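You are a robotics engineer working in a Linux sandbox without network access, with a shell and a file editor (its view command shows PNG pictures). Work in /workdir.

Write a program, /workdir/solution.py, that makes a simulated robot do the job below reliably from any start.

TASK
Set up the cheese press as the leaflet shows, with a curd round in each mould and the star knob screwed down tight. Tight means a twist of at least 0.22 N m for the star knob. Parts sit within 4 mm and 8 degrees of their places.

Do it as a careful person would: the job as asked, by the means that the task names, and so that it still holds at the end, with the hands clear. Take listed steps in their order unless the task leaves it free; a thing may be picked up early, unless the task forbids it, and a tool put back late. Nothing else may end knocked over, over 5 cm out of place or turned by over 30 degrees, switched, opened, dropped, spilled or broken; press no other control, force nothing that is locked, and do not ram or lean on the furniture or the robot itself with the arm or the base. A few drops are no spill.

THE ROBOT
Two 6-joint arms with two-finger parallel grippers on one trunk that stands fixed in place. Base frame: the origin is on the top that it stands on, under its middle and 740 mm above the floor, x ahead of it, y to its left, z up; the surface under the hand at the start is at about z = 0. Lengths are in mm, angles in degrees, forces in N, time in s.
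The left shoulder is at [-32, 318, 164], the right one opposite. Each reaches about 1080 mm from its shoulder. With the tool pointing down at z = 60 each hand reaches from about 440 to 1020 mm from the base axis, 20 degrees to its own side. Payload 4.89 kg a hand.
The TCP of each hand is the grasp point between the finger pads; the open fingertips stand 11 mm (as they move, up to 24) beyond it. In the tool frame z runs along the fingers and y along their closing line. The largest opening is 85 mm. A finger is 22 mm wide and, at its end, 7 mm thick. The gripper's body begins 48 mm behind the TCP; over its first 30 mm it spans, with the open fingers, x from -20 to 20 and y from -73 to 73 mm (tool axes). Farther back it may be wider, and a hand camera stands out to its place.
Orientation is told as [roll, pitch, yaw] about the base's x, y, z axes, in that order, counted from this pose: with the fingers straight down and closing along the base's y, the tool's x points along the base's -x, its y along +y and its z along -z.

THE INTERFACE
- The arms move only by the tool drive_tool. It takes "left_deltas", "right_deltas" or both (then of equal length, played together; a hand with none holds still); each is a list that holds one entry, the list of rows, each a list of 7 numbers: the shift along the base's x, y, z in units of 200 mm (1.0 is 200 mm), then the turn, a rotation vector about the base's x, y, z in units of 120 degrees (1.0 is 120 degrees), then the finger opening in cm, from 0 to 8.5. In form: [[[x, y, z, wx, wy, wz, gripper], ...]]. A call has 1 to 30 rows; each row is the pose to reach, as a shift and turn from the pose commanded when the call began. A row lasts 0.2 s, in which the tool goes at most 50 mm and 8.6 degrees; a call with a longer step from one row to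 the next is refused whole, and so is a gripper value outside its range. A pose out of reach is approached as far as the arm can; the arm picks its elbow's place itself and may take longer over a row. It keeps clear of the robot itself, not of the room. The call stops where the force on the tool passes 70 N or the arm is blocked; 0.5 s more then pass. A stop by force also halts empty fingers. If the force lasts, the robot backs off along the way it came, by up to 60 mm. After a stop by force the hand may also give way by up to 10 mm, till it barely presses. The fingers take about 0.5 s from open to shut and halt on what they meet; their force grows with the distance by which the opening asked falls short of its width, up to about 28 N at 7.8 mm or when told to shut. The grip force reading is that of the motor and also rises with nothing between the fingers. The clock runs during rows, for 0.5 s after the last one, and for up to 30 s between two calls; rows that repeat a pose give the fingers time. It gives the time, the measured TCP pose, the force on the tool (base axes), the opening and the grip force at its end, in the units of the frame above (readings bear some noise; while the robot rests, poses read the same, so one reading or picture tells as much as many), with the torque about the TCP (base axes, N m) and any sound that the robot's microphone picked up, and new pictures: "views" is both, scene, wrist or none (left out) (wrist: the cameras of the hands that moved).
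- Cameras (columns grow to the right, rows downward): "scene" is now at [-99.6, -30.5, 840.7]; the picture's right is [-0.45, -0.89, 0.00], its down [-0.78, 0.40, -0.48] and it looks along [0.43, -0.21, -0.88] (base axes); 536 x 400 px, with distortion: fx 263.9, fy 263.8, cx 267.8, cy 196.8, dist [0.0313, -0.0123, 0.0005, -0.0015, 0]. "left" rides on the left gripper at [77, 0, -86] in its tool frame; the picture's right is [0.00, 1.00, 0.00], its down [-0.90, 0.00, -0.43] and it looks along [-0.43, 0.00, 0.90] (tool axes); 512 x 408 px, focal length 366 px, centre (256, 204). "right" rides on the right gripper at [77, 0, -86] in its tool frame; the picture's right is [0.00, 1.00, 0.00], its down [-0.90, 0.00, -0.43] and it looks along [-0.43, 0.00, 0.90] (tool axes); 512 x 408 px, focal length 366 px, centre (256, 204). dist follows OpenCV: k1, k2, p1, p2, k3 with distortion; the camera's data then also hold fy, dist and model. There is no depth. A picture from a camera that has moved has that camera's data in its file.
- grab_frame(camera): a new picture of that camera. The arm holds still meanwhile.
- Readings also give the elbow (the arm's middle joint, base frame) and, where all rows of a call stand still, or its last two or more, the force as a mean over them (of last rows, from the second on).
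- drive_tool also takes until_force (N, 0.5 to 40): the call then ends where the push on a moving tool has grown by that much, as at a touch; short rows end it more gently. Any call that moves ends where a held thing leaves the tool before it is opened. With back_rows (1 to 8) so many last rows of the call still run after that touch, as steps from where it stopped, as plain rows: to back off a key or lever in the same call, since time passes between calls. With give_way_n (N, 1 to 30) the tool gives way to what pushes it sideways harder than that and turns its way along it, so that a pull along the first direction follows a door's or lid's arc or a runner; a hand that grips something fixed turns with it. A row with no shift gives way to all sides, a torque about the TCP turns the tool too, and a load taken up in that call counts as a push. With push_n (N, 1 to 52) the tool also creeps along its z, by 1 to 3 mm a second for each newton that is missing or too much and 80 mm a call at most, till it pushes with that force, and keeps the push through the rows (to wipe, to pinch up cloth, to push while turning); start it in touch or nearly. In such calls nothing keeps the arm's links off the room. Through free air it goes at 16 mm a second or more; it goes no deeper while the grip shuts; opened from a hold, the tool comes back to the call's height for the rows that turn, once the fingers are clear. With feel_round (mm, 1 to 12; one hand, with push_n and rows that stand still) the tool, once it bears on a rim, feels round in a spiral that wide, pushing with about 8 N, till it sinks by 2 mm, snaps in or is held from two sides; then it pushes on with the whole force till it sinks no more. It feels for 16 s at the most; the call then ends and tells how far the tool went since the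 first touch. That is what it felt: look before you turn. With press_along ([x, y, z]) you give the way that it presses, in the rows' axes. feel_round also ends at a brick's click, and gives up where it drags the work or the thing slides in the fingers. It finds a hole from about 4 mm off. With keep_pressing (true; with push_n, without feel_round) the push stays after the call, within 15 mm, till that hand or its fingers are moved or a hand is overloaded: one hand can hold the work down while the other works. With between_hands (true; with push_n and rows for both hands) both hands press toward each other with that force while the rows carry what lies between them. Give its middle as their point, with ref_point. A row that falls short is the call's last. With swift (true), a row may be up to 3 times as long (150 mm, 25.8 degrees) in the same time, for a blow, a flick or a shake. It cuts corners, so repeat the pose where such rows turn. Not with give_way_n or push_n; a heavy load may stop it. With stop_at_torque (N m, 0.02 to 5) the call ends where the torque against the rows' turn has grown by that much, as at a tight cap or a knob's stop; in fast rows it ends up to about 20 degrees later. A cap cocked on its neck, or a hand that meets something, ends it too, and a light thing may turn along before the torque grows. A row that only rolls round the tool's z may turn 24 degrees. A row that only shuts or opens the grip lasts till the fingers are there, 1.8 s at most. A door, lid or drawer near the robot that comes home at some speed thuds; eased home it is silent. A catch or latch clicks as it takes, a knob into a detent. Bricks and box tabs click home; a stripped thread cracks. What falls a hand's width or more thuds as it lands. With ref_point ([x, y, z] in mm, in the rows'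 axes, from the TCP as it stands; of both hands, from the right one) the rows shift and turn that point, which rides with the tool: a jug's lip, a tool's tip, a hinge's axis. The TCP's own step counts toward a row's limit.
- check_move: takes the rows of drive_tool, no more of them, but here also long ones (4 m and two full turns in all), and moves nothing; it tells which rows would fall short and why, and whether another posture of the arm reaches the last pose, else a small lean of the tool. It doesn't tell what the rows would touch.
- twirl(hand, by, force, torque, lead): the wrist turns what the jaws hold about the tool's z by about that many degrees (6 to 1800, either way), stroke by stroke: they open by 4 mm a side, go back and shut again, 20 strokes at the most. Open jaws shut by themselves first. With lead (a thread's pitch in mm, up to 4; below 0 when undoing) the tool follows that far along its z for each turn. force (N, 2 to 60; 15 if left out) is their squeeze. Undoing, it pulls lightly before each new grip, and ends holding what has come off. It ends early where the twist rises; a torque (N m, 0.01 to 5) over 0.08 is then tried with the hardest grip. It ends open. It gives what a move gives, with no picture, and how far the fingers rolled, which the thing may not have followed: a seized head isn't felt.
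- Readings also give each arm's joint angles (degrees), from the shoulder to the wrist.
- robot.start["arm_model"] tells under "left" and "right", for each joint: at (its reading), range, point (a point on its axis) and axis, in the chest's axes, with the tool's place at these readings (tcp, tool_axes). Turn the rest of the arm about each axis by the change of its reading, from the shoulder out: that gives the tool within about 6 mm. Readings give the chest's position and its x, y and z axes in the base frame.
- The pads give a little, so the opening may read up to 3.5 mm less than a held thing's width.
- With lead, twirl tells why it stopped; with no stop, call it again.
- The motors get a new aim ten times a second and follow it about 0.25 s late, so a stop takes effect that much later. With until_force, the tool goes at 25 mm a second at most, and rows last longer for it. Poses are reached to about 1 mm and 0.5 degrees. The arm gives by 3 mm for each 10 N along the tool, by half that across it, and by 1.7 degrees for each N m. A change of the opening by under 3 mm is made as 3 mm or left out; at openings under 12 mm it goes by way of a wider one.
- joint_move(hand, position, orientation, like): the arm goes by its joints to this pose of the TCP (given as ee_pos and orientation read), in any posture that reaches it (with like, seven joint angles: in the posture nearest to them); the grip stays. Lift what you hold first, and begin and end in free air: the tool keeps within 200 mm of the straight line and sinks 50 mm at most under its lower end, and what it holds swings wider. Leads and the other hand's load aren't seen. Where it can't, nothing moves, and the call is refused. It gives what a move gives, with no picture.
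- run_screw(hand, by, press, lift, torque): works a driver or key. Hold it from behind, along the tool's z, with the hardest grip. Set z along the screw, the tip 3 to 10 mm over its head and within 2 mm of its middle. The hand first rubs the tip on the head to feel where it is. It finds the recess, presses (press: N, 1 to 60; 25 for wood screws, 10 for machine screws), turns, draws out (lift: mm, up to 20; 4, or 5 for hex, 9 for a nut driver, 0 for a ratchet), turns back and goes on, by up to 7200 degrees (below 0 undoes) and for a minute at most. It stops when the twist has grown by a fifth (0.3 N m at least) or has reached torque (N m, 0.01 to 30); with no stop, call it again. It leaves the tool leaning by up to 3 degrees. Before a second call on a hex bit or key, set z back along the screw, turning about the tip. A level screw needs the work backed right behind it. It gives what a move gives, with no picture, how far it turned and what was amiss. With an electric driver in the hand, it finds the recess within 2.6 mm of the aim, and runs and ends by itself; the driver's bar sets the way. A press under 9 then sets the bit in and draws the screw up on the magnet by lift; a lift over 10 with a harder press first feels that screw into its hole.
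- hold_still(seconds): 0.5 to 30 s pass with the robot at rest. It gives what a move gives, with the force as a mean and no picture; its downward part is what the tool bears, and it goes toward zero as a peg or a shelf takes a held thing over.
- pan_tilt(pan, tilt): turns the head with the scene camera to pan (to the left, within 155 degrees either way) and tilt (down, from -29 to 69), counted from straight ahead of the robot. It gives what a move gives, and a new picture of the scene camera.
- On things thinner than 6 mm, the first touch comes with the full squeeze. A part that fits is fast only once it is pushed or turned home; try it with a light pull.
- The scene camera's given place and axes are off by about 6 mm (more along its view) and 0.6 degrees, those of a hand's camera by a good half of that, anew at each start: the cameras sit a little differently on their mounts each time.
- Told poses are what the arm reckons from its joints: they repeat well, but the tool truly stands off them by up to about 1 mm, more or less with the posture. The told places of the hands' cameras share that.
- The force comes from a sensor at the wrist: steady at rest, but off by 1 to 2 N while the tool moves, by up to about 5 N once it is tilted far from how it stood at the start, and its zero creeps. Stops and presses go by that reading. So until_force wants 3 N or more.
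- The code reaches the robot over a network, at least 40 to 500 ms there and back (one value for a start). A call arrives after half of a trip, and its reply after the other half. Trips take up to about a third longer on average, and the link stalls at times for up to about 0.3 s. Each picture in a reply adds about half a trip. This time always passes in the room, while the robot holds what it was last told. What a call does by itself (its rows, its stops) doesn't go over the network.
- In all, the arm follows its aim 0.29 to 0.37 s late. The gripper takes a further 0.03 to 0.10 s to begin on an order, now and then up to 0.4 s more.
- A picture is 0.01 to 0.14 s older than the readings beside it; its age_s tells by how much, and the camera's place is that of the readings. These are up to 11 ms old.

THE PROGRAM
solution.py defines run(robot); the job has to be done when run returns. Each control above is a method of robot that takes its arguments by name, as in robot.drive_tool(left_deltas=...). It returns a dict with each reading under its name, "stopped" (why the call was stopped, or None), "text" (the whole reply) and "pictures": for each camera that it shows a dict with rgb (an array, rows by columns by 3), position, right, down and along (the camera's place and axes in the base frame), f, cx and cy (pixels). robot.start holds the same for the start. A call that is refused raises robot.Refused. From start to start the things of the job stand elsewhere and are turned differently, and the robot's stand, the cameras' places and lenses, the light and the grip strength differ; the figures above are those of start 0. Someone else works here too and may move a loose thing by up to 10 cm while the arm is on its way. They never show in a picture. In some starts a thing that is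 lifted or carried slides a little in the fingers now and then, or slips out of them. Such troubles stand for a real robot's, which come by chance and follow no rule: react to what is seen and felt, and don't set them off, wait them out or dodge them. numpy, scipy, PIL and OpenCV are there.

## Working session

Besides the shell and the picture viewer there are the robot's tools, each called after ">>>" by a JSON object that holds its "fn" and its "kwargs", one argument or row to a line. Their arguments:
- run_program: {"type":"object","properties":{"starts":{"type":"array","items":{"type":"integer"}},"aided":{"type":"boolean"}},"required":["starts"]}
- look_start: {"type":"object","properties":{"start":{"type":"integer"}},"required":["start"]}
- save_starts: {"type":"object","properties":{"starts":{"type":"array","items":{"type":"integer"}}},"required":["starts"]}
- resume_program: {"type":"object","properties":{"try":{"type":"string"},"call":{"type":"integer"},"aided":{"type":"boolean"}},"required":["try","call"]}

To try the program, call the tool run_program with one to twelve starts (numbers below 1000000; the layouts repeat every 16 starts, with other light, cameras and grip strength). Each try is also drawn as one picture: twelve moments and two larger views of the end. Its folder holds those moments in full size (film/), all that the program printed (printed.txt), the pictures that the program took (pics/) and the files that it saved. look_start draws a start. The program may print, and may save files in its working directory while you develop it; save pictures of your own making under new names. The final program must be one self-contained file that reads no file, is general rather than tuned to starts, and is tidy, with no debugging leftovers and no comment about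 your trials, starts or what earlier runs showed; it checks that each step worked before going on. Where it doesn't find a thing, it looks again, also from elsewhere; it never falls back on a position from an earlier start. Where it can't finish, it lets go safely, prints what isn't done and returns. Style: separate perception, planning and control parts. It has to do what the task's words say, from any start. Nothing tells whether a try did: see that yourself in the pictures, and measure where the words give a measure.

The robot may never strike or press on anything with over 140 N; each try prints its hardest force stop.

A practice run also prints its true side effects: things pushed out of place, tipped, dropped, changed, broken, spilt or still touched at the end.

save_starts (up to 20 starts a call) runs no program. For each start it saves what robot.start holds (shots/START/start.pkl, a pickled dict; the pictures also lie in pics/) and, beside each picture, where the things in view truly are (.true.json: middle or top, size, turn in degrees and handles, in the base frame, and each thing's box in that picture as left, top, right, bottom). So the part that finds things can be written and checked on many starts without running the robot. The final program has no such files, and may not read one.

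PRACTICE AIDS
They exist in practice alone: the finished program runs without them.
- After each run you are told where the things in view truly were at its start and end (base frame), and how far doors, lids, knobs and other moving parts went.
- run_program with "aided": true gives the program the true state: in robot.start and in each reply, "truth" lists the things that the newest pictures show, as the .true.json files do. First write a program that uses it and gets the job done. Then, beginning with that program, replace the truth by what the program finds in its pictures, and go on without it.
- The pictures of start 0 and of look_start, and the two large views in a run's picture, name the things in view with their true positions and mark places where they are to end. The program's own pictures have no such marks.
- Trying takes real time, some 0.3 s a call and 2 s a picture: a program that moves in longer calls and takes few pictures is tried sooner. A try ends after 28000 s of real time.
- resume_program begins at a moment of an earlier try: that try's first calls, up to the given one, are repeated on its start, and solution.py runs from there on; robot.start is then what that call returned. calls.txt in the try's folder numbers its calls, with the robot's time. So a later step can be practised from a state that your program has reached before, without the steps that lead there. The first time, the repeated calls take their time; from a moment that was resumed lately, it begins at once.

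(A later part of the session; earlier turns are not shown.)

```bash
cd /workdir; cat dev/src/45_moves.py dev/src/50_scout.py dev/src/55_handle.py
```

```text
def densely(postures, step=80.0):
    """Postures all along the straight joint moves through some postures."""
    return np.vstack([np.linspace(one, other, int(joint_distance(one, other) / step) + 2)
                      for one, other in zip(postures, postures[1:])])


def busy_postures(hand):
    """Postures all over the middle of the table, where both arms work."""
    joints = joint_angles(hand, np.array([shift(x, y, 200) @ pointing_down(yaw)
                                          for x, y, yaw in lattice([300, 600], [-200, 0, 200], [-60, 60])]))
    return joints[np.isfinite(joints).all(axis=1)]


class Mover:
    """Takes the arms about the room, and each one out of the other's way."""

    def __init__(self, arms, room):
        self.arms, self.room = arms, room
        self.load = dict.fromkeys(HANDS)

    def space(self, hand, without=()):
        return Space(self.room, hand, without, self.arms.joints(OTHER[hand]))

    def route(self, space, goal, caution=0.0):
        hand = space.hand
        return space.route(self.arms.joints(hand), goal, self.arms.opening[hand], self.load[hand], caution)

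    def go(self, hand, goal):
        """Takes an arm to a posture, round the other arm as that stands."""
        for caution in (0.0, 12.0, 24.0):
            if joint_distance(self.arms.joints(hand), goal) < 2:
                return
            try:
                return self.arms.follow(hand, self.route(self.space(hand), goal, caution))
            except FellShort:
                note("fell short", hand, self.arms.joints(hand), self.arms.joints(OTHER[hand]), goal)
        raise FellShort(f"the {hand} arm did not get through")

    def travel(self, hand, goal):
        """Takes an arm to a posture, with the other arm folded away first if it is in the way."""
        self.make_room(hand, densely(self.route(Space(self.room, hand), goal)))
        self.go(hand, goal)

    def lift_clear(self, hand):
        """Raises a hand well above the press, or as far towards that as there is room."""
        pose = self.arms.pose(hand)
        joints = joint_angles(hand, np.array([shift(z=z) @ pose for z in (100, 60, 30)]))
        free = joints[self.space(hand).travel_margins(joints, self.arms.opening[hand]) > 5]
        if pose[2, 3] < POST_TOP + 140 and len(free):
            self.go(hand, free[0])

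    def make_room(self, hand, postures):
        """Folds the other arm away if it stands too near to postures of this one; after shortfalls, farther."""
        other, wanted = OTHER[hand], arm_capsules(hand, postures, WIDE_OPEN, self.load[hand])
        now = self.arms.joints(other)
        gap, enough = arm_gaps(other, now[None], wanted)[0], min(44 + 8 * self.arms.shortfalls, 76)
        if gap > enough:
            return
        rests = folded(np.arange(-160.0, 161.0, 16.0), [np.clip(now[5], -120, 120)])
        rests = rests[self.space(other).travel_margins(rests, self.arms.opening[other], self.load[other]) > 5]
        gaps = arm_gaps(other, rests, wanted)
        merits = 25 * gaps.clip(None, enough + 4) + 3 * gaps.clip(None, 90) + arm_gaps(other, rests, arm_capsules(hand, busy_postures(hand))).clip(None, 120)
        order = np.argsort(joint_distance(rests, now) / 40 + 3 * (rests[:, 0] - 10).clip(0) - merits)
        for rest in rests[order][gaps[order] > gap + 10][:3]:
            try:
                note("rest", other, rest, round(gap))
                return self.go(other, rest)
            except Trouble as trouble:
                print(f"A rest was left out: {trouble}.")
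class Scout:
    """Looks the table over with the cameras and fills the room with what it finds."""

    def __init__(self, arms, mover):
        self.arms, self.mover, self.room = arms, mover, mover.room

    def view_from(self, hand, posture):
        """A list of the view from a posture; it is empty if the arm cannot get there."""
        try:
            self.mover.go(hand, posture)
        except Trouble as trouble:
            print(f"A viewpoint was left out: {trouble}.")
            return []
        return [self.arms.look(hand)]

    def tour(self, hand, survey, least_gain):
        """One hand's pictures from high up."""
        views = []
        self.mover.make_room(hand, busy_postures(hand))
        survey.prepare(hand, self.arms.joints(OTHER[hand]))
        while (posture := survey.next_posture(self.arms.joints(hand), least_gain)) is not None:
            for view in self.view_from(hand, posture):
                survey.note(view)
                views.append(view)
        return views

    def lacking(self):
        return [kind for kind, (count, _) in INVENTORY.items()
                if kind not in SUPPORTS and len(self.room.all(kind)) < count]

    def survey(self, overviews):
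        """Looks, and looks again from elsewhere, until nothing is lacking. Then maps the rest of the table."""
        survey, views = Survey(self.room, self.arms.optics), {hand: [] for hand in HANDS}
        for view in overviews:
            survey.note(view, worth=0.0)
        for least_gain in (7.0, 1.2, 0.4):
            for hand in HANDS:
                views[hand] += self.tour(hand, survey, least_gain)
            table = take_stock(self.room, views["left"] + views["right"], overviews)
            for hand in filter(views.get, HANDS):
                self.arms.optics[hand].mount = calibrate(views[hand], self.room.things)
            if not self.lacking():
                break
            survey.need = np.maximum(survey.need, 0.03)
        self.room.clutter, self.room.bare_cells = table.clutter(self.room.things), table.open_cells()
        if self.room.all("leaflet"):
            self.room.travel_height = LOW_TRAVEL

    def views_from(self, hand, postures):
        """The views from some postures, taken in turn from the nearer end."""
        if len(postures):
            self.mover.make_room(hand, densely(np.vstack([self.arms.joints(hand), postures])))
        order = -1 if self.arms.joints(hand)[5] > 0 else 1
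        return [view for posture in postures[::order] for view in self.view_from(hand, posture)]

    def calibrate(self, hand):
        """Finds exactly where a hand's camera sits, from views all round a large thing."""
        views = self.views_from(hand, calibration_postures(Space(self.room, hand), self.room.things))
        if len(views) > 2:
            self.arms.optics[hand].mount = calibrate(views, self.room.things)

    def close_views(self, thing):
        """Up to three views of a thing from near by, taken with the hand that gets round it best."""
        rounds = {hand: postures_round(Space(self.room, hand), thing) for hand in HANDS}
        hand = max(HANDS, key=lambda hand: len(rounds[hand]))
        return self.views_from(hand, thinned(rounds[hand], 3))

    def find(self, place, first_hand):
        """Looks for what is lacking, first near a place and then all over the table."""
        survey, views = Survey(self.room, self.arms.optics), []
        distances = np.linalg.norm((survey.cells - place)[:, :2], axis=1)
        for radius in (150.0, 400.0, np.inf):
            survey.need = np.where(distances < radius, np.maximum(survey.need * bool(views), 0.3), 0.0)
            for hand in (first_hand, OTHER[first_hand]):
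                more = self.tour(hand, survey, 1.5)
                views += more
                if more:
                    take_stock(self.room, views)
                    note("find", radius, hand, len(views), self.lacking())
                if not self.lacking():
                    return
class Handler:
    """Takes things, keeps an eye on them in the fingers and sets them down."""

    def __init__(self, arms, mover, planner):
        self.arms, self.mover, self.room, self.planner = arms, mover, mover.room, planner
        self.way_back = dict.fromkeys(HANDS)
        self.last_loss = None

    def held(self, hand):
        load = self.mover.load[hand]
        return Thing(load.kind, self.arms.pose(hand) @ load.pose)

    def go_in(self, hand, hover):
        """Goes to where a straight way down begins, and keeps that place to come back to."""
        self.arms.line(hand, hover)
        self.way_back[hand] = hover[:3, 3]

    def come_out(self, hand):
        """Goes back along the straight way, if the hand is on one, as far as the arm reaches."""
        if self.way_back[hand] is not None:
            pose = self.arms.pose(hand)
            with suppress(FellShort):
                self.arms.line(hand, shift(*(self.way_back[hand] - pose[:3, 3])) @ pose, 18.0)
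            self.way_back[hand] = None

    def forget(self, hand, thing):
        """Notes that a thing has to be looked for."""
        self.last_loss = thing.middle, hand
        if thing in self.room.things:
            self.room.things.remove(thing)

    def take(self, plan):
        """Grips a thing. Tells if it did, rather than finding that the plan no longer fits."""
        arms, hand, thing = self.arms, plan.hand, plan.thing
        self.mover.make_room(hand, np.vstack([plan.pick.joints, plan.place.joints]))
        arms.opening[hand] = plan.pick.opening
        self.mover.travel(hand, plan.pick.joints[-1])
        grasp, planned = inverse(thing.pose) @ plan.pick.end, thing.points()
        if not locate(thing, [arms.look(hand)], self.room.things):
            self.forget(hand, thing)
            raise Trouble(f"the {thing.kind} is not where it was seen")
        change = np.linalg.norm(thing.points() - planned, axis=1).max()
        note("hover", thing.kind, round(change, 1), thing.pose[:3, 3], round(tilt_of(thing.pose), 1))
        if change > np.clip(plan.pick.gap - 1.5, 2.0, 6.0):
            return False
        self.go_in(hand, shift(*plan.pick.out) @ thing.pose @ grasp)
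        if arms.feel(hand, thing.pose @ grasp, 5.0) > 2.0:
            raise Trouble(f"the hand was stopped on its way to the {thing.kind}")
        if not is_still_there(thing, arms.look(hand), self.room.things):
            raise Trouble(f"the {thing.kind} is not between the fingers")
        in_hand = inverse(arms.pose(hand)) @ thing.pose @ grasp @ inverse(plan.grasp.pose)
        arms.grip(hand, GRIPS[thing.kind].hold)
        if not self.width_fits(hand, thing.kind):
            width = arms.width(hand)
            arms.grip(hand, plan.pick.opening)
            raise Trouble(f"the fingers closed to {width:.0f} mm on the {thing.kind}")
        self.room.things.remove(thing)
        self.mover.load[hand] = Thing(thing.kind, shift(y=(inverse(plan.grasp.pose) - in_hand)[1, 3]) @ in_hand)
        return True

    def width_fits(self, hand, kind):
        rule = GRIPS[kind]
        least = rule.hold - 3.5 if kind == "curd" else max(1.2, rule.width - 4.5)
        return least < self.arms.width(hand) < rule.width + 3

    def check_load(self, hand):
        """Measures how the load sits in the fingers, and gives the view. A load that is gone is forgotten."""
        load, view = self.mover.load[hand], self.arms.look(hand)
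        share, pose = place_in_hand(load, view)
        if share < 0.25 or not self.width_fits(hand, load.kind):
            self.forget(hand, self.let_go(hand))
            raise Trouble(f"the {load.kind} has slipped out of the fingers")
        load.pose = pose
        return view

    def way_to(self, hand, goal):
        """The straight way down to a goal for the load as it sits now, or None."""
        return self.planner.place(Space(self.room, hand), self.mover.load[hand], goal, self.arms.joints(hand))

    def let_go(self, hand):
        """Opens the fingers and gives the thing that was held."""
        thing = self.held(hand)
        self.arms.grip(hand, max(GRIPS[thing.kind].release, self.arms.opening[hand]))
        self.mover.load[hand] = None
        return thing

    def set_down(self, hand, goals):
        """Sets the load down at the first of some goals on the table that it can be taken to."""
        arms, load = self.arms, self.mover.load[hand]
        way = next(filter(None, (self.way_to(hand, goal) for goal in goals)), None)
        if way is None:
            raise Trouble(f"there is no room to set the {load.kind} down")
        pose = way.end @ load.pose
        with self.planner.trying(hand, way):
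            self.mover.travel(hand, way.joints[-1])
            self.check_load(hand)
            end = pose @ inverse(load.pose)
            self.go_in(hand, shift(*way.out) @ end)
            if arms.feel(hand, shift(*10 * unit(way.out)) @ end, 4.0) > 2.0:
                raise Trouble(f"something is in the way of the {load.kind}")
            arms.feel(hand, shift(z=-2.0) @ end, 3.0, 1.5)
        self.room.add(Thing(self.let_go(hand).kind, pose))
        self.come_out(hand)

    def free(self, hand):
        """Gets a hand out into free air, and sets down on the table whatever it holds."""
        self.come_out(hand)
        load = self.mover.load[hand]
        if load:
            self.check_load(hand)
            self.set_down(hand, self.planner.rests(load.kind, [hand], np.eye(4)))


TIGHT = 0.35
THREAD_LEAD = 1.5


class Fitter:
    """Puts held parts into the press."""

    def __init__(self, handler, scout, press):
        self.handler, self.scout, self.press = handler, scout, press
        self.arms, self.mover, self.room = handler.arms, handler.mover, handler.room

    def find_guides(self, hand, guides, view):
        """Measures where the things are that the load has to fit."""
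        others, before = self.room.things + [self.handler.held(hand)], [guide.pose for guide in guides]
        spreads = [upright_spread(guide.kind, 3.0, 0.5, 0.05) for guide in guides]
        shares = fit(guides, spreads, [view], others, COARSE_TO_FINE)
        note("guides", np.round(shares, 2).tolist(), [(guide.pose - pose)[:3, 3] for guide, pose in zip(guides, before)])
        for guide, share, pose in zip(guides, shares, before):
            guide.pose = guide.pose if share > GOOD_SHARE else pose
        if shares[0] <= GOOD_SHARE:
            self.press.in_doubt = True
            raise Trouble(f"the {guides[0].kind} is not as it was")

    def insert(self, hand, side):
        """Takes the load to the press, lowers it onto its seat and lets go."""
        handler, press, load = self.handler, self.press, self.mover.load[hand]
        guides, way = press.guides(load.kind, side), handler.way_to(hand, press.goal(load.kind, side))
        if way is None or load.kind == "knob" and way.end[2, 2] > -0.995:
            raise Trouble(f"the {load.kind} sits badly in the fingers")
        twin = turn(z=yaw_of(inverse(press.seat(load.kind, side)) @ way.end @ load.pose))
        with handler.planner.trying(hand, way):
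            self.mover.make_room(hand, way.joints)
            hover = shift(*way.out) @ way.end
            self.mover.travel(hand, viewing_posture(self.mover.space(hand), hover, load, guides, self.arms.optics[hand]))
            self.find_guides(hand, guides, handler.check_load(hand))
            self.seat_load(hand, press.seat(load.kind, side) @ twin, way.out[2])
        if load.kind == "knob":
            self.tighten(hand)
        handler.let_go(hand)
        handler.come_out(hand)

    def seat_load(self, hand, seat, rise):
        """Brings the load down onto a seat from so high above where it is let go, slowly where it may catch."""
        arms, load = self.arms, self.mover.load[hand]
        entry = ENTRY_HEIGHT.get(load.kind, POST_TOP) - SEAT_HEIGHT[load.kind]
        last = RELEASE_ABOVE_SEAT.get(load.kind, 0.0)

        def above(height):
            return shift(z=height) @ seat @ inverse(load.pose)

        self.handler.go_in(hand, above(last + rise))
        if arms.feel(hand, above(entry + 10), 5.0) > 2.0:
            raise Trouble(f"something is in the way of the {load.kind}")
        self.handler.check_load(hand)
        arms.line(hand, above(entry + 5))
        self.lower(hand, seat, max(entry - 9, last), 1.5)
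        if entry - 9 > last + 10:
            self.lower(hand, seat, last + 10, 5.0)
        self.lower(hand, seat, last, 1.5, overshoot=0.0 if load.kind == "curd" else 2.0)

    def lower(self, hand, seat, height, step, overshoot=0.0):
        """Lowers the load straight down to a height above its seat, feeling round where it catches."""
        def still_to_go():
            return self.handler.held(hand).pose[2, 3] - seat[2, 3] - height

        kind = self.mover.load[hand].kind
        for attempts_left in (2, 1, 0):
            if still_to_go() + overshoot > 0.5:
                self.arms.feel(hand, shift(z=-still_to_go() - overshoot) @ self.arms.pose(hand), 3.0 + step, step)
            note("lowered", height, round(still_to_go(), 1))
            if still_to_go() < (5.0 if kind in ("pan", "curd") else 3.0):
                return
            if kind == "curd" or not attempts_left:
                raise Trouble(f"the {kind} does not go in")
            self.arms.feel_round(hand, 4.0)

    def tighten(self, hand):
        """Screws the knob down until the twist has twice risen to what is tight."""
        arms, post, stops = self.arms, self.press.base.pose[:2, 3], 0
        for angle in (360, *[1800] * 8):
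            stopped = arms.twirl(hand, angle, TIGHT, THREAD_LEAD)
            stops = stops + 1 if stopped and "torque asked" in stopped else 0
            if stops == 2:
                return
            pose = arms.pose(hand)
            arms.line(hand, shift(*post, pose[2, 3]) @ pointing_down(yaw_of(pose) + 180))
        raise Trouble("the knob does not get tight")

    def confirm(self, hand, kind, side):
        """Looks, if need be twice, whether a part that was let go over the press sits in its place, and enters it."""
        seat, things = self.press.seat(kind, side), self.room.things
        if np.linalg.norm((self.arms.pose(hand) - seat)[:2, 3]) > 130:
            return False
        part = seated_part(kind, seat, [self.arms.look(hand)], things)
        if part is None and (views := self.scout.close_views(Thing(kind, seat))):
            part = seated_part(kind, seat, views, things)
        if part:
            self.room.add(part)
            self.press.parts[kind, side] = part
        return part is not None

    def find_press(self):
        """Finds the base again, and moves the parts on it along with it."""
        base, before = self.press.base, self.press.base.pose
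        views = self.scout.close_views(base)
        if not views or not locate(base, views, [base]):
            raise Trouble("the press base was not found again")
        for part in self.press.parts.values():
            part.pose = base.pose @ inverse(before) @ part.pose
        self.press.in_doubt = False
```

```bash
cd /workdir; cat dev/src/60_job.py dev/log.py
```

```text
# =============================================================================
# THE JOB
# =============================================================================

ATTEMPTS = 14


class Job:
    """Sets up the press, step by step."""

    def __init__(self, robot):
        self.arms, self.press = Arms(robot), Press()
        self.room = self.mover = self.planner = self.scout = self.handler = self.fitter = None

    def prepare(self):
        """Finds the table and everything on it, and where the hands' cameras sit."""
        overviews = [self.arms.view("scene")]
        for hand in HANDS:
            pose = self.arms.pose(hand)
            self.arms.line(hand, shift(z=max(0.0, 340 - pose[2, 3])) @ pose)
        overviews += [self.arms.look_round(pan, 55) for pan in (-60, 55)]
        self.equip(Room(find_table(overviews)))
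        self.scout.survey(overviews)
        if not self.room.all("base"):
            raise Trouble("the press base was not found")
        for hand in HANDS[::-1]:
            self.scout.calibrate(hand)
        self.press.base = self.room.all("base")[0]

    def equip(self, room):
        self.room, self.mover, self.planner = room, Mover(self.arms, room), Planner(room)
        self.scout, self.handler = Scout(self.arms, self.mover), Handler(self.arms, self.mover, self.planner)
        self.fitter = Fitter(self.handler, self.scout, self.press)

    def loose(self, kind):
        """The parts of a kind that lie on the table. What has gone missing is looked for first."""
        def known():
            return [thing for thing in self.room.all(kind) if thing not in self.press.parts.values()]

        if self.handler.last_loss or not known():
            place, hand = self.handler.last_loss or (self.press.base.middle, HANDS[0])
            self.handler.last_loss = None
            self.scout.find(place, hand)
        if not known():
            raise Trouble(f"the {kind} was not found")
        return known()

    def plan(self, kind):
        """The best plan to take a part to the press, or else to a handier place. Failing both, takes a closer look."""
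        parts, postures = self.loose(kind), {hand: self.arms.joints(hand) for hand in HANDS}
        tasks = [(part, self.press.goal(kind, side)) for part in parts for side in self.press.sides(kind)]
        for way in (self.planner.direct, self.planner.staged):
            plans = [plan for part, goal in tasks if (plan := way(part, goal, postures))]
            if plans:
                return max(plans, key=lambda plan: plan.merit)
        for part in parts:
            views = self.scout.close_views(part)
            if views and not locate(part, views, self.room.things):
                self.handler.forget(HANDS[0], part)
        raise Trouble(f"no hand can take the {kind} as it was seen")

    def deliver(self, plan):
        """Takes a gripped part to its goal. Tells whether it then sits in the press."""
        handler, hand, kind, side = self.handler, plan.hand, plan.thing.kind, plan.goal.side
        for _ in range(3):
            with reporting():
                handler.come_out(hand)
                handler.check_load(hand)
                if side is None:
                    handler.set_down(hand, [plan.goal])
                    return False
                self.fitter.insert(hand, side)
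            if not self.mover.load[hand] or self.press.in_doubt:
                break
        if self.mover.load[hand] or side is None:
            return False
        handler.come_out(hand)
        place = self.arms.pose(hand)[:3, 3]
        seated = self.fitter.confirm(hand, kind, side)
        handler.last_loss = None if seated else (place, hand)
        return seated

    def step(self, kind):
        """Fits one part of a kind."""
        for _ in range(ATTEMPTS):
            with reporting():
                for hand in HANDS:
                    self.handler.free(hand)
                if self.press.in_doubt:
                    self.fitter.find_press()
                plan = self.plan(kind)
                note("plan", kind, plan.hand, plan.grasp.tilt, plan.goal.side, round(plan.pick.gap), round(plan.merit))
                with self.planner.trying(plan.hand, plan.pick):
                    taken = self.handler.take(plan)
                if taken and self.deliver(plan):
                    return
        raise Trouble(f"the {kind} could not be fitted")

    def do(self):
        self.prepare()
        for kind in STEPS[len(self.press.parts):]:
            self.step(kind)

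    def withdraw(self):
        """Sets down whatever is still held, and raises the hands clear of the work."""
        for hand in HANDS if self.handler else ():
            for _ in range(3):
                with reporting():
                    self.handler.free(hand)
                    self.mover.lift_clear(hand)
                    break


@contextmanager
def reporting():
    """Prints any trouble that comes up, and carries on."""
    try:
        yield
    except Trouble as trouble:
        print(f"Setback: {trouble}.")


def run(robot):
    job = Job(robot)
    try:
        job.do()
        print("The press is set up and its knob is tight.")
    except Trouble as trouble:
        print(f"Stopped: {trouble}. Not done: {', '.join(STEPS[len(job.press.parts):])}.")
    job.withdraw()
import pickle,time,traceback,sys
np.set_printoptions(precision=1,suppress=True,linewidth=220)
LOG=[];STATE={}
def note(*a):
    with open('notes.txt','a') as f: print(STATE.get('t'),*[round(float(x),2) if isinstance(x,(float,np.floating)) else x for x in a],file=f)
_call=Arms.call
def _logged_call(self,control,**arguments):
    STATE['n']=STATE.get('n',0)+1
    o=_call(self,control,**arguments);STATE['t']=f"{STATE['n']}@{o['time_s']:.0f}"
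    fr=[f.name for f in traceback.extract_stack()[:-1]]
    if control in('grab_frame','pan_tilt'):
        cam=arguments.get('camera','scene');job=STATE.get('job');room=getattr(job,'room',None);mover=getattr(job,'mover',None)
        tag=[f for f in fr if f not in('look','look_round','<listcomp>')][-1]
        LOG.append(dict(tag=tag,n=STATE['n'],mount=self.optics[cam].mount,reading={k:o[k] for k in o if k not in('pictures','text','arm_model')},
            picture={cam:dict(o['pictures'][cam],rgb=cv2.imencode('.png',o['pictures'][cam]['rgb'])[1])},
            things=[(t.kind,t.pose.copy()) for t in room.things] if room else [],load={h:(l.kind,l.pose.copy()) for h,l in mover.load.items() if l} if mover else {}))
    elif control!='drive_tool': h=arguments.get('hand','right');note('   ',control,arguments,o[h+'_ee_pos'],o[h+'_orientation'],[l for l in o['text'].split('\n') if l and not l.startswith(('time_s','left_','right_','chest','head','truth'))])
    else:
        h='left' if 'left_deltas' in arguments else 'right';opt={k:v for k,v in arguments.items() if 'deltas' not in k}
        if opt or o['stopped'] or 'grip' in fr[-3:] or o.get('sound'):
            note('      ',fr[-2],opt,'z',o[h+'_ee_pos'][2],'F',o[h+'_wrist_force'],'T',o[h+'_wrist_torque'],'w',o[h+'_grip_width'],o[h+'_grasp_force'],o['stopped'] or '',o.get('sound') or '')
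        extra=[l for l in o['text'].split('\n') if l and not l.startswith(('time_s','left_','right_','chest','head','truth')) and 'joints allow' not in l and 'hardest press' not in l]
        if extra and (not o['stopped'] or 'feel_round' in opt): note('      text:',extra)
    return o
Arms.call=_logged_call
_init=Job.__init__
def _job_init(self,robot): STATE['job']=self;_init(self,robot)
Job.__init__=_job_init
_step=Job.step
def _job_step(self,kind,*a,**k):
    r=self.room;p=self.press
    STATE.setdefault('snaps',{})[STATE['n']]=dict(edges=r.edges,things=[(t.kind,t.pose.copy()) for t in r.things],clutter=list(r.clutter),bare=r.bare_cells,height=r.travel_height,
        parts={k:r.things.index(t) for k,t in p.parts.items()},opening=dict(self.arms.opening),
        optics={c:(o.camera_in_tool,vars(o.lens),o.mount,list(o.tables)) for c,o in self.arms.optics.items()})
    note('STEP',kind)
    return _step(self,kind,*a,**k)
Job.step=_job_step
_print=print
def print(*a,**k):
    if 'file' not in k: note('PRINT',*a)
    _print(*a,**k)
_run=run
def run(robot):
    try: _run(robot)
    except Exception: note(traceback.format_exc());raise
    finally: pickle.dump(LOG,open('log.pkl','wb'));pickle.dump(STATE.get('snaps'),open('snaps.pkl','wb'))
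```

```bash
cd /workdir; cat runs/021_start5/calls.txt | tr '\n' ';'; echo; ls runs/021_start5/pics | tr '\n' ' '; echo; free -m; cat /sys/fs/cgroup/memory.max 2>/dev/null; head -5 runs/021_start9/notes.txt; cat dev/snap.py dev/data.py dev/ov.py dev/n.sh dev/mkresume.py
```

```text
1 1.4 s drive_tool;2 2.5 s drive_tool;3 4.3 s pan_tilt;4 6.8 s pan_tilt;5 10.9 s drive_tool;6 11.0 s grab_frame;7 16.6 s drive_tool;8 16.7 s grab_frame;9 20.6 s drive_tool;10 20.7 s grab_frame;11 29.2 s drive_tool;12 30.3 s drive_tool;13 30.5 s grab_frame;14 37.6 s drive_tool;15 37.7 s grab_frame;16 43.2 s drive_tool;17 46.6 s drive_tool;18 46.7 s grab_frame;19 49.8 s drive_tool;20 49.9 s grab_frame;21 55.5 s drive_tool;22 57.1 s drive_tool;23 57.3 s grab_frame;24 62.5 s drive_tool;25 62.7 s grab_frame;26 68.4 s drive_tool;27 68.5 s grab_frame;28 73.9 s drive_tool;29 74.0 s grab_frame;30 80.4 s drive_tool;31 81.8 s drive_tool;32 82.0 s grab_frame;33 85.7 s drive_tool;34 85.8 s grab_frame;35 88.5 s drive_tool;36 88.6 s grab_frame;37 93.1 s drive_tool;38 93.3 s grab_frame;39 99.0 s drive_tool;40 99.1 s grab_frame;41 103.8 s drive_tool;42 103.9 s grab_frame;43 112.5 s drive_tool;44 112.6 s grab_frame;45 118.8 s drive_tool;46 119.0 s grab_frame;47 123.2 s drive_tool;48 123.3 s grab_frame;49 127.0 s drive_tool;50 127.2 s grab_frame;51 131.6 s drive_tool;52 131.8 s grab_frame;
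000_left.json 000_left.png 000_right.json 000_right.png 000_scene.json 000_scene.png 003_scene.json 003_scene.png 004_scene.json 004_scene.png 006_left.json 006_left.png 009_left.json 009_left.png 011_left.json 011_left.png 015_left.json 015_left.png 018_left.json 018_left.png 022_left.json 022_left.png 025_left.json 025_left.png 029_left.json 029_left.png 032_left.json 032_left.png 035_left.json 035_left.png 038_left.json 038_left.png 042_left.json 042_left.png 045_left.json 045_left.png 047_left.json 047_left.png 050_left.json 050_left.png 053_left.json 053_left.png 055_left.json 055_left.png 058_left.json 058_left.png 061_left.json 061_left.png 063_right.json 063_right.png 066_right.json 066_right.png 068_right.json 068_right.png 
               total        used        free      shared  buff/cache   available
Mem:            3984         337        3358          13         513        3646
Swap:              0           0           0
4@7 rest right [-112.    -5.    40.    35.    90.   -73.7] 40
63@185 rest right [-112.   -5.   40.   35.   90. -120.] -83
77@216 STEP pan
77@216 plan pan left 0 0 30 63
79@222 locate pan [[0.87, 0.87]]
import pickle,numpy as np
def room_of(S,d):
    r=S.Room(d['edges']);r.things=[S.Thing(k,p) for k,p in d['things']];r.clutter=d['clutter'] if isinstance(d['clutter'],list) else [d['clutter']];r.bare_cells=d['bare'];r.travel_height=d['height'];return r
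def snaps(run): return pickle.load(open(f'/workdir/runs/{run}/snaps.pkl','rb'))
def log(run): return pickle.load(open(f'/workdir/runs/{run}/log.pkl','rb'))
def joints(l,h): return np.delete(np.array(l['reading'][h+'_joint angles'],float),2)
"""loads logged pictures as Views"""
import pickle,glob,cv2,numpy as np
from layouts import KIND,merge
class _R: Refused=Exception
def load(S,path,keep=None):
    out=[];O={}
    for l in pickle.load(open(path,'rb')):
        for cam,p in l['picture'].items():
            if l['tag']=='scene' and cam!='scene': continue
            if keep and not keep(l): continue
            p=dict(p);p['rgb']=cv2.imdecode(p['rgb'],1)
            r=_R();r.start=dict(l['reading'],pictures={cam:p});a=S.Arms(r);a.optics[cam]=O.setdefault(cam,a.optics[cam])
            v=a.view(cam)
            if l.get('mount') is not None: v.mount=l['mount']
            v.cam=cam;v.tag=l['tag'];v.truth=l['reading'].get('truth',[]);v.raw=p['rgb'];v.reading=l['reading'];v.extra=l.get('extra');v.log=l;out.append(v)
    return out
def true_thing(S,t):
    k=KIND.get(t['name'])
    if k is None: return None
    return S.Thing(k,S.standing(*t['centre'][:2],t['foot_top_z'][0],t['yaw']))
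def surveys():
    return {int(p.split('start')[1].split('/')[0]):p for p in sorted(glob.glob('/workdir/runs/009_*/log.pkl')+glob.glob('/workdir/runs/010_*/log.pkl'))}
"""ov.py run n1 n2 ... : overlays of the held/nearest thing in logged pictures"""
import sol as S,numpy as np,cv2,data,show,sys
from mont import mont
run=sys.argv[1];ns=[int(a) for a in sys.argv[3:]];kind=sys.argv[2]
V=data.load(S,f'/workdir/runs/{run}/log.pkl',lambda l:l['n'] in ns);ims=[]
for v in V:
    T=[S.Thing(k,p) for k,p in v.log['things']]
    L=[S.Thing(k,v.tool@p) for h,(k,p) in v.log['load'].items() if h==v.cam]
    C=[t for t in T+L if t.kind==kind];t=min(C,key=lambda t:np.linalg.norm(t.pose[:3,3]-v.tool[:3,3]))
    ims.append(show.overlay(S,v,[t],T+L,size=480,pad=25))
mont(ims,3,'../view/a.png',1.0)
#!/bin/bash
# n.sh run_dir [from-pattern]
sed -n "/${2:-.}/,\$p" /workdir/runs/$1/notes.txt | sed 's/stopped in row \([0-9]*\) ([a-z]* hand): the force on the tool changed by as much as was asked/FS\1/; s/; the commanded pose now.*//; s/np.float64//g; s/array//g; s/  */ /g; s/\[ /[/g' | grep -v "feel {'until_force'.*[0-9] *$" | cut -c1-${3:-200}
"""mkresume.py RUN CALL : builds solution.py that restores the snapshot taken at that call (a STEP)"""
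import sys,snap,pickle,base64,zlib,os
run,n=sys.argv[1],int(sys.argv[2]);sn=snap.snaps(run);d=sn[n]
if not isinstance(d['clutter'],list): d['clutter']=[d['clutter']]
blob=base64.b64encode(zlib.compress(pickle.dumps(d))).decode()
open('/tmp/res.py','w').write(f'''
import base64,zlib
def _prepare(self):
    d=pickle.loads(zlib.decompress(base64.b64decode("{blob}")))
    r=Room(d['edges']);r.things=[Thing(k,p) for k,p in d['things']];r.clutter=d['clutter'];r.bare_cells=d['bare'];r.travel_height=d['height']
    self.equip(r);self.press.base=r.all('base')[0];self.press.parts={{k:r.things[i] for k,i in d['parts'].items()}};self.arms.opening=d['opening']
    for c,(cit,lens,mount,tables) in d['optics'].items():
        o=self.arms.optics[c]=Optics.__new__(Optics);o.camera_in_tool,o.lens,o.mount,o.tables=cit,SimpleNamespace(**lens),mount,tables
    STATE['n']={n}
Job.prepare=_prepare
''')
os.system('python3 build.py log.py /tmp/res.py '+' '.join(sys.argv[3:]))
```

```bash
cd /workdir; dev/n.sh 021_start9 "STEP curd" 230 | head -70
```

```text
138@344 STEP curd
138@344 plan curd right 0 -1 30 64
138@344 rest left [0. -5. 40. 35. 90. -118.8] -24
141@356 locate curd [[0.84, 0.84]]
141@356 hover curd 1.9 [453. -460.4 -0.8] 0.0
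144@362 down 0.78 [0.5 0.3 0.9]
145@365 grip {} z 55.1 F [0.0, 0.6, -0.8] T [-0.1, 0.01, 0.03] w 41.5 1.5 stopped in row 1 (right hand): the held thing left the tool; the commanded pose is now the measured one 
147@367 held [0.8, 0.69] 2 0.8 [-1. -0.5 -0.1] [0. 0. 0.] 41.5
149@370 held [0.78, 0.72] 2 0.78 [-0.3 0. -0.1] [0. 0. 0.] 41.5
149@370 guides [0.93] [([-0.5, -2. , -0.1])]
152@377 held [0.78, 0.7] 2 0.78 [0.2 0. -0.1] [0. 0. 0.] 41.5
154@382 lowered 43.5 -0.5
155@383 lowered 31.5 -0.4
156@386 lowered 21.5 0.6
157@387 grip {} z 110.2 F [0.6, 0.1, -0.1] T [-0.03, 0.08, 0.01] w 57.1 0.0 
159@390 placed 1 0.76 [1.4 -2.1 -0.4] [-0. -0.1 -0. ] [0.93]
159@390 STEP curd
159@390 rest right [48. -22. 62. 40. 90. -84.2] -81
166@412 locate curd [[0.86, 0.86]]
166@412 PRINT Setback: no hand can take the curd as it was seen.
172@426 locate curd [[0.85, 0.85]]
172@426 PRINT Setback: no hand can take the curd as it was seen.
178@440 locate curd [[0.85, 0.85]]
178@440 PRINT Setback: no hand can take the curd as it was seen.
183@453 locate curd [[0.85, 0.85]]
183@453 PRINT Setback: no hand can take the curd as it was seen.
189@467 locate curd [[0.83, 0.83]]
189@467 PRINT Setback: no hand can take the curd as it was seen.
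195@481 locate curd [[0.85, 0.85]]
195@481 PRINT Setback: no hand can take the curd as it was seen.
201@496 locate curd [[0.85, 0.85]]
201@496 PRINT Setback: no hand can take the curd as it was seen.
207@510 locate curd [[0.85, 0.85]]
207@510 PRINT Setback: no hand can take the curd as it was seen.
213@524 locate curd [[0.85, 0.85]]
213@524 PRINT Setback: no hand can take the curd as it was seen.
219@538 locate curd [[0.87, 0.87]]
219@538 PRINT Setback: no hand can take the curd as it was seen.
225@552 locate curd [[0.84, 0.84]]
225@552 PRINT Setback: no hand can take the curd as it was seen.
231@566 locate curd [[0.84, 0.84]]
231@566 PRINT Setback: no hand can take the curd as it was seen.
236@579 locate curd [[0.84, 0.84]]
236@579 PRINT Setback: no hand can take the curd as it was seen.
242@593 locate curd [[0.85, 0.85]]
242@593 PRINT Setback: no hand can take the curd as it was seen.
242@593 PRINT Stopped: the curd could not be fitted. Not done: curd, follower, follower, bar, spring, washer, knob.
```

```bash
cd /workdir; dev/n.sh 021_start17 "STEP curd" 230 | sed '/STEP follower/,$d'; grep -l "left the tool" runs/0*/notes.txt; grep "left the tool" runs/0*/notes.txt | cut -c1-220
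```

```text
130@302 STEP curd
130@302 plan curd right 0 -1 11 57
130@302 rest left [0. -5. 40. 35. 90. 47.1] -83
133@314 locate curd [[0.78, 0.78]]
133@314 hover curd 2.7 [298.8 -606.6 3.5] 10.7
136@320 down 0.8 [-0.1 -0.1 0.7]
137@322 grip {} z 58.7 F [-0.3, 0.5, 0.0] T [-0.06, -0.04, 0.01] w 41.4 1.1 stopped in row 1 (right hand): the held thing left the tool; the commanded pose is now the measured one 
139@324 held [0.74, 0.69] 2 0.74 [-0.9 -1. -0.1] [-0. 0. 0.] 41.4
141@327 held [0.76, 0.68] 2 0.76 [1.1 0.7 -0.1] [-0. 0. 0.] 41.4
141@327 guides [0.95] [([-1.9, 0.6, -0.2])]
144@333 held [0.79, 0.7] 2 0.79 [-0.1 -0.6 -0. ] [-0. -0. 0.] 41.4
146@337 lowered 43.5 0.6
147@338 lowered 31.5 -0.2
148@341 lowered 21.5 -0.0
149@342 grip {} z 109.9 F [-0.3, -0.1, 0.1] T [0.02, -0.05, 0.02] w 57.8 0.0 
151@344 placed 1 0.64 [-1.3 -0.4 -0.3] [0.3 0.1 -0. ] [0.93]
151@344 STEP curd
151@344 plan curd right 0 1 13 62
153@348 locate curd [[0.8, 0.8]]
153@348 hover curd 3.1 [390.4 -616.7 2.8] 9.1
156@354 down 0.79 [0.3 -0.2 0.8]
157@356 grip {} z 58.7 F [-0.6, 0.0, 0.6] T [-0.04, -0.11, 0.02] w 42.9 1.0 stopped in row 1 (right hand): the held thing left the tool; the commanded pose is now the measured one 
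158@357 play {} z 114.9 F [-0.8, 0.1, 0.3] T [0.0, -0.12, -0.02] w 42.6 0.1 stopped in row 4 (right hand): the held thing left the tool; the commanded pose is now the measured one 
158@357 PRINT Setback: the right arm was stopped: stopped in row 4 (right hand): the held thing left the tool; the commanded pose is now the measured one.
160@358 held [0.16, 0.05] 16 0.16 [0.5 -0.5 0. ] [-0. -0. -0.] 42.6
161@360 grip {} z 144.9 F [-0.7, 0.1, -0.1] T [0.0, -0.1, 0.0] w 57.8 0.1 
161@360 PRINT Setback: the curd has slipped out of the fingers.
167@368 find 150.0 right 3 []
167@368 plan curd right 0 1 12 53
169@371 locate curd [[0.63, 0.63], [0.93, 0.63]]
169@371 hover curd 9.6 [401.3 -624.2 -1.2] 12.1
169@371 plan curd right 0 1 11 58
171@373 locate curd [[0.61, 0.61], [0.84, 0.59]]
171@373 hover curd 5.9 [396.3 -625.3 -1.2] 5.4
174@379 down 0.52 [0. -0.4 1. ]
175@381 grip {} z 55.6 F [-0.8, -0.4, 3.3] T [-0.09, -0.01, 0.01] w 39.9 3.6 
177@383 held [0.56, 0.51] 2 0.56 [-0.5 -1.4 -0. ] [0. -0. 0.] 39.9
179@388 held [0.58, 0.49] 2 0.58 [0.6 1.1 -0. ] [0. 0. 0.] 39.9
179@388 guides [0.93] [([-0.9, 0.3, -0.3])]
182@395 held [0.63, 0.55] 2 0.63 [-0.3 0.4 -0. ] [0. -0. 0.] 39.9
184@399 lowered 43.5 0.4
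185@400 lowered 31.5 0.2
186@403 lowered 21.5 -0.4
187@404 grip {} z 109.6 F [-0.1, 0.1, -0.1] T [-0.02, -0.03, 0.02] w 57.8 0.1 
189@406 placed 1 0.48 [0.4 -2.4 -0.2] [-0.1 -0.1 -0. ] [0.93]
runs/013_start8/notes.txt
runs/019_start1/notes.txt
runs/019_start14/notes.txt
runs/019_start4/notes.txt
runs/021_start17/notes.txt
runs/021_start27/notes.txt
runs/021_start6/notes.txt
runs/021_start7/notes.txt
runs/021_start9/notes.txt
runs/013_start8/notes.txt:150@394        play {} z 260.4 F [0.2, 0.1, -0.7] T [0.01, 0.04, 0.01] w 44.9 1.0 stopped in row 1 (right hand): the held thing left the tool; the commanded pose is now the measured one 
runs/013_start8/notes.txt:150@394 PRINT Not done: the right arm was stopped: stopped in row 1 (right hand): the held thing left the tool; the commanded pose is now the measured one.
runs/019_start1/notes.txt:152@374        grip {} z 58.7 F [1.5, 0.3, -0.3] T [-0.04, 0.2, 0.01] w 42.0 6.1 stopped in row 1 (right hand): the held thing left the tool; the commanded pose is now the measured one 
runs/019_start1/notes.txt:153@375        play {} z 107.3 F [0.8, 0.0, 0.5] T [-0.04, 0.08, 0.0] w 40.5 0.1 stopped in row 3 (right hand): the held thing left the tool; the commanded pose is now the measured one 
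runs/019_start1/notes.txt:153@375 PRINT Trying again: the right arm was stopped: stopped in row 3 (right hand): the held thing left the tool; the commanded pose is now the measured one.
runs/019_start1/notes.txt:192@440        grip {} z 53.4 F [1.4, 0.9, 0.6] T [-0.15, 0.18, 0.0] w 42.0 2.6 stopped in row 1 (right hand): the held thing left the tool; the commanded pose is now the measured one 
runs/019_start1/notes.txt:273@568        play {} z 163.5 F [0.8, -0.2, 0.1] T [-0.03, 0.14, -0.02] w 23.6 0.1 stopped in row 5 (right hand): the held thing left the tool; the commanded pose is now the measured one 
runs/019_start1/notes.txt:273@568 PRINT Trying again: the right arm was stopped: stopped in row 5 (right hand): the held thing left the tool; the commanded pose is now the measured one.
runs/019_start1/notes.txt:290@592        play {} z 124.9 F [0.0, 0.0, -0.1] T [-0.02, 0.02, -0.04] w 23.6 0.0 stopped in row 6 (right hand): the held thing left the tool; the commanded pose is now the measured one 
runs/019_start1/notes.txt:290@592 PRINT Trying again: the right arm was stopped: stopped in row 6 (right hand): the held thing left the tool; the commanded pose is now the measured one.
runs/019_start14/notes.txt:146@333        play {} z 146.4 F [0.3, 0.5, -0.8] T [-0.05, 0.05, -0.01] w 41.2 0.0 stopped in row 6 (right hand): the held thing left the tool; the commanded pose is now the measured one 
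runs/019_start14/notes.txt:146@333 PRINT Trying again: the right arm was stopped: stopped in row 6 (right hand): the held thing left the tool; the commanded pose is now the measured one.
runs/019_start4/notes.txt:101@249        play {} z 145.9 F [-0.5, -0.1, -0.6] T [0.03, -0.05, 0.01] w 50.4 0.1 stopped in row 6 (left hand): the held thing left the tool; the commanded pose is now the measured one 
runs/019_start4/notes.txt:101@249 PRINT Trying again: the left arm was stopped: stopped in row 6 (left hand): the held thing left the tool; the commanded pose is now the measured one.
runs/019_start4/notes.txt:287@587        play {} z 109.3 F [-0.3, 0.5, -0.3] T [-0.1, -0.04, 0.02] w 17.7 0.0 stopped in row 6 (right hand): the held thing left the tool; the commanded pose is now the measured one 
runs/019_start4/notes.txt:287@587 PRINT Trying again: the right arm was stopped: stopped in row 6 (right hand): the held thing left the tool; the commanded pose is now the measured one.
runs/021_start17/notes.txt:137@322        grip {} z 58.7 F [-0.3, 0.5, 0.0] T [-0.06, -0.04, 0.01] w 41.4 1.1 stopped in row 1 (right hand): the held thing left the tool; the commanded pose is now the measured one 
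runs/021_start17/notes.txt:157@356        grip {} z 58.7 F [-0.6, 0.0, 0.6] T [-0.04, -0.11, 0.02] w 42.9 1.0 stopped in row 1 (right hand): the held thing left the tool; the commanded pose is now the measured one 
runs/021_start17/notes.txt:158@357        play {} z 114.9 F [-0.8, 0.1, 0.3] T [0.0, -0.12, -0.02] w 42.6 0.1 stopped in row 4 (right hand): the held thing left the tool; the commanded pose is now the measured one 
runs/021_start17/notes.txt:158@357 PRINT Setback: the right arm was stopped: stopped in row 4 (right hand): the held thing left the tool; the commanded pose is now the measured one.
runs/021_start27/notes.txt:84@201        play {} z 152.6 F [-0.2, -0.2, 0.0] T [0.01, -0.02, -0.02] w 0.0 25.5 stopped in row 7 (right hand): the held thing left the tool; the commanded pose is now the measured one 
runs/021_start27/notes.txt:84@201 PRINT Setback: the right arm was stopped: stopped in row 7 (right hand): the held thing left the tool; the commanded pose is now the measured one.
runs/021_start27/notes.txt:102@238        play {} z 152.6 F [0.0, -0.2, 0.3] T [0.03, 0.0, -0.01] w 0.0 26.0 stopped in row 7 (right hand): the held thing left the tool; the commanded pose is now the measured one 
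runs/021_start27/notes.txt:102@238 PRINT Setback: the right arm was stopped: stopped in row 7 (right hand): the held thing left the tool; the commanded pose is now the measured one.
runs/021_start6/notes.txt:185@581        play {} z 134.8 F [-0.1, -0.4, -0.6] T [0.07, -0.03, -0.01] w 0.0 18.1 stopped in row 8 (left hand): the held thing left the tool; the commanded pose is now the measured one 
runs/021_start6/notes.txt:185@581 PRINT Setback: the left arm was stopped: stopped in row 8 (left hand): the held thing left the tool; the commanded pose is now the measured one.
runs/021_start7/notes.txt:233@520        play {} z 236.2 F [-0.6, -0.3, -0.2] T [0.01, -0.05, 0.0] w 24.3 0.1 stopped in row 5 (right hand): the held thing left the tool; the commanded pose is now the measured one 
runs/021_start7/notes.txt:233@520 PRINT Setback: the right arm was stopped: stopped in row 5 (right hand): the held thing left the tool; the commanded pose is now the measured one.
runs/021_start9/notes.txt:145@365        grip {} z 55.1 F [0.0, 0.6, -0.8] T [-0.1, 0.01, 0.03] w 41.5 1.5 stopped in row 1 (right hand): the held thing left the tool; the commanded pose is now the measured one 
```

```bash
cd /workdir; for r in runs/01[3-9]* runs/02*; do [ -f $r/notes.txt ] && awk -v r=$r '/STEP curd/{f=1} /STEP follower/{f=0} f&&/ grip /{print r, $0}' $r/notes.txt | sed 's/  */ /g' | cut -c1-170 | grep -v "w 5[0-9]"; done
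```

```text
runs/013_start11 156@352 grip {} z 59.5 F [-0.6, 1.3, 2.4] T [-0.14, -0.09, 0.07] w 45.2 1.8 
runs/013_start11 178@394 grip {} z 56.5 F [-0.2, 0.2, 1.5] T [-0.01, 0.0, 0.01] w 44.8 1.9 
runs/013_start13 149@455 grip {} z 62.2 F [0.4, -0.1, 1.5] T [-0.01, 0.05, 0.0] w 44.5 1.3 
runs/013_start13 169@495 grip {} z 58.9 F [-0.2, -0.2, 2.1] T [-0.02, -0.02, -0.04] w 42.0 3.1 
runs/013_start13 171@497 grip {} z 58.0 F [-0.1, 0.3, 0.6] T [-0.07, 0.0, -0.03] w 68.8 0.0 
runs/013_start2 145@359 grip {} z 57.2 F [0.4, 0.6, 1.2] T [-0.09, 0.04, -0.02] w 44.5 1.1 
runs/013_start2 166@394 grip {} z 57.7 F [0.6, 0.2, 1.4] T [-0.07, 0.03, 0.01] w 42.8 1.8 
runs/013_start2 168@395 grip {} z 57.7 F [0.4, 0.2, 0.8] T [-0.05, 0.05, 0.01] w 68.0 0.0 
runs/013_start8 144@385 grip {} z 56.6 F [-0.1, 1.0, 0.9] T [-0.12, 0.0, 0.02] w 44.9 2.1 
runs/019_start0 157@370 grip {} z 57.7 F [0.5, -0.9, 2.9] T [0.12, 0.03, 0.0] w 42.5 3.5 
runs/019_start0 177@405 grip {} z 61.6 F [0.1, -0.2, 0.5] T [0.04, 0.06, 0.0] w 42.5 3.6 
runs/019_start1 152@374 grip {} z 58.7 F [1.5, 0.3, -0.3] T [-0.04, 0.2, 0.01] w 42.0 6.1 stopped in row 1 (right hand): the held thing left the tool; the commanded pose 
runs/019_start1 168@397 grip {} z 59.1 F [0.2, 0.1, 4.0] T [-0.01, 0.11, 0.04] w 40.0 5.1 
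runs/019_start1 192@440 grip {} z 53.4 F [1.4, 0.9, 0.6] T [-0.15, 0.18, 0.0] w 42.0 2.6 stopped in row 1 (right hand): the held thing left the tool; the commanded pose i
runs/019_start1 210@467 grip {} z 56.5 F [2.0, -0.2, 2.4] T [-0.06, 0.17, 0.0] w 42.0 2.7 
runs/019_start10 154@310 grip {} z 57.2 F [0.6, 0.1, 2.5] T [0.0, 0.03, 0.0] w 41.9 2.5 
runs/019_start10 174@340 grip {} z 58.8 F [1.0, 0.0, 2.5] T [-0.02, -0.01, 0.01] w 41.6 3.0 
runs/019_start14 145@331 grip {} z 56.5 F [0.8, 0.0, 1.5] T [-0.03, 0.11, 0.0] w 42.0 2.8 
runs/019_start14 161@356 grip {} z 57.3 F [0.4, -0.4, 2.7] T [0.05, 0.04, -0.02] w 42.0 3.6 
runs/019_start14 184@401 grip {} z 61.5 F [-0.3, 0.0, 2.7] T [0.03, 0.07, 0.01] w 41.6 3.9 
runs/019_start3 154@380 grip {} z 57.5 F [-0.2, 0.2, 2.1] T [-0.06, -0.03, 0.0] w 42.4 2.8 
runs/019_start3 175@424 grip {} z 55.8 F [-0.5, 0.3, 2.8] T [-0.02, 0.0, 0.0] w 42.4 3.4 
runs/019_start4 157@355 grip {} z 56.3 F [0.0, 0.2, 1.9] T [-0.05, -0.01, 0.01] w 42.3 2.9 
runs/019_start4 181@395 grip {} z 62.8 F [0.1, 0.6, 1.6] T [-0.06, 0.0, 0.06] w 42.8 3.8 
runs/021_start12 144@321 grip {} z 63.9 F [0.4, -0.8, 2.8] T [0.13, 0.02, 0.03] w 42.1 3.2 
runs/021_start12 165@359 grip {} z 63.5 F [0.6, -0.3, 2.2] T [0.04, 0.01, 0.03] w 42.4 3.5 
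runs/021_start13 145@379 grip {} z 63.2 F [1.1, -0.1, 2.0] T [-0.07, 0.15, 0.0] w 42.0 2.8 
runs/021_start13 165@418 grip {} z 61.0 F [-0.9, 0.0, 2.8] T [-0.14, 0.01, -0.04] w 41.6 3.0 
runs/021_start15 141@328 grip {} z 57.2 F [-0.3, -0.7, 2.3] T [0.06, -0.09, -0.01] w 41.8 3.4 
runs/021_start15 163@371 grip {} z 56.4 F [1.0, -1.6, 3.8] T [0.15, 0.02, -0.01] w 42.1 3.2 
runs/021_start17 137@322 grip {} z 58.7 F [-0.3, 0.5, 0.0] T [-0.06, -0.04, 0.01] w 41.4 1.1 stopped in row 1 (right hand): the held thing left the tool; the commanded po
runs/021_start17 157@356 grip {} z 58.7 F [-0.6, 0.0, 0.6] T [-0.04, -0.11, 0.02] w 42.9 1.0 stopped in row 1 (right hand): the held thing left the tool; the commanded po
runs/021_start17 175@381 grip {} z 55.6 F [-0.8, -0.4, 3.3] T [-0.09, -0.01, 0.01] w 39.9 3.6 
runs/021_start2 142@332 grip {} z 56.9 F [0.0, -0.3, 2.0] T [-0.04, -0.02, -0.02] w 42.0 2.6 
runs/021_start2 162@366 grip {} z 59.1 F [0.4, -0.5, 2.0] T [-0.03, 0.04, 0.01] w 42.0 3.2 
runs/021_start20 145@330 grip {} z 56.3 F [-0.1, -0.7, 2.3] T [0.04, 0.01, -0.01] w 42.0 3.2 
runs/021_start20 167@365 grip {} z 61.7 F [0.0, -0.3, 2.9] T [0.03, 0.03, 0.0] w 42.0 3.2 
runs/021_start6 273@800 grip {} z 59.7 F [1.2, -0.3, 3.0] T [0.08, 0.09, 0.0] w 42.3 2.5 
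runs/021_start6 293@838 grip {} z 56.5 F [1.0, 0.0, 2.2] T [0.01, 0.11, 0.02] w 42.3 2.6 
runs/021_start7 150@373 grip {} z 58.2 F [0.2, -0.3, 2.4] T [0.04, -0.01, -0.01] w 42.0 3.4 
runs/021_start7 172@417 grip {} z 56.3 F [-0.7, 0.0, 2.3] T [0.0, -0.07, 0.0] w 42.3 3.4 
runs/021_start8 141@371 grip {} z 56.8 F [-0.2, 0.5, 1.8] T [-0.04, -0.02, -0.01] w 42.0 3.5 
runs/021_start8 161@411 grip {} z 61.0 F [0.0, 0.4, 1.7] T [-0.01, -0.05, 0.02] w 42.0 3.1 
runs/021_start9 145@365 grip {} z 55.1 F [0.0, 0.6, -0.8] T [-0.1, 0.01, 0.03] w 41.5 1.5 stopped in row 1 (right hand): the held thing left the tool; the commanded pose 
```

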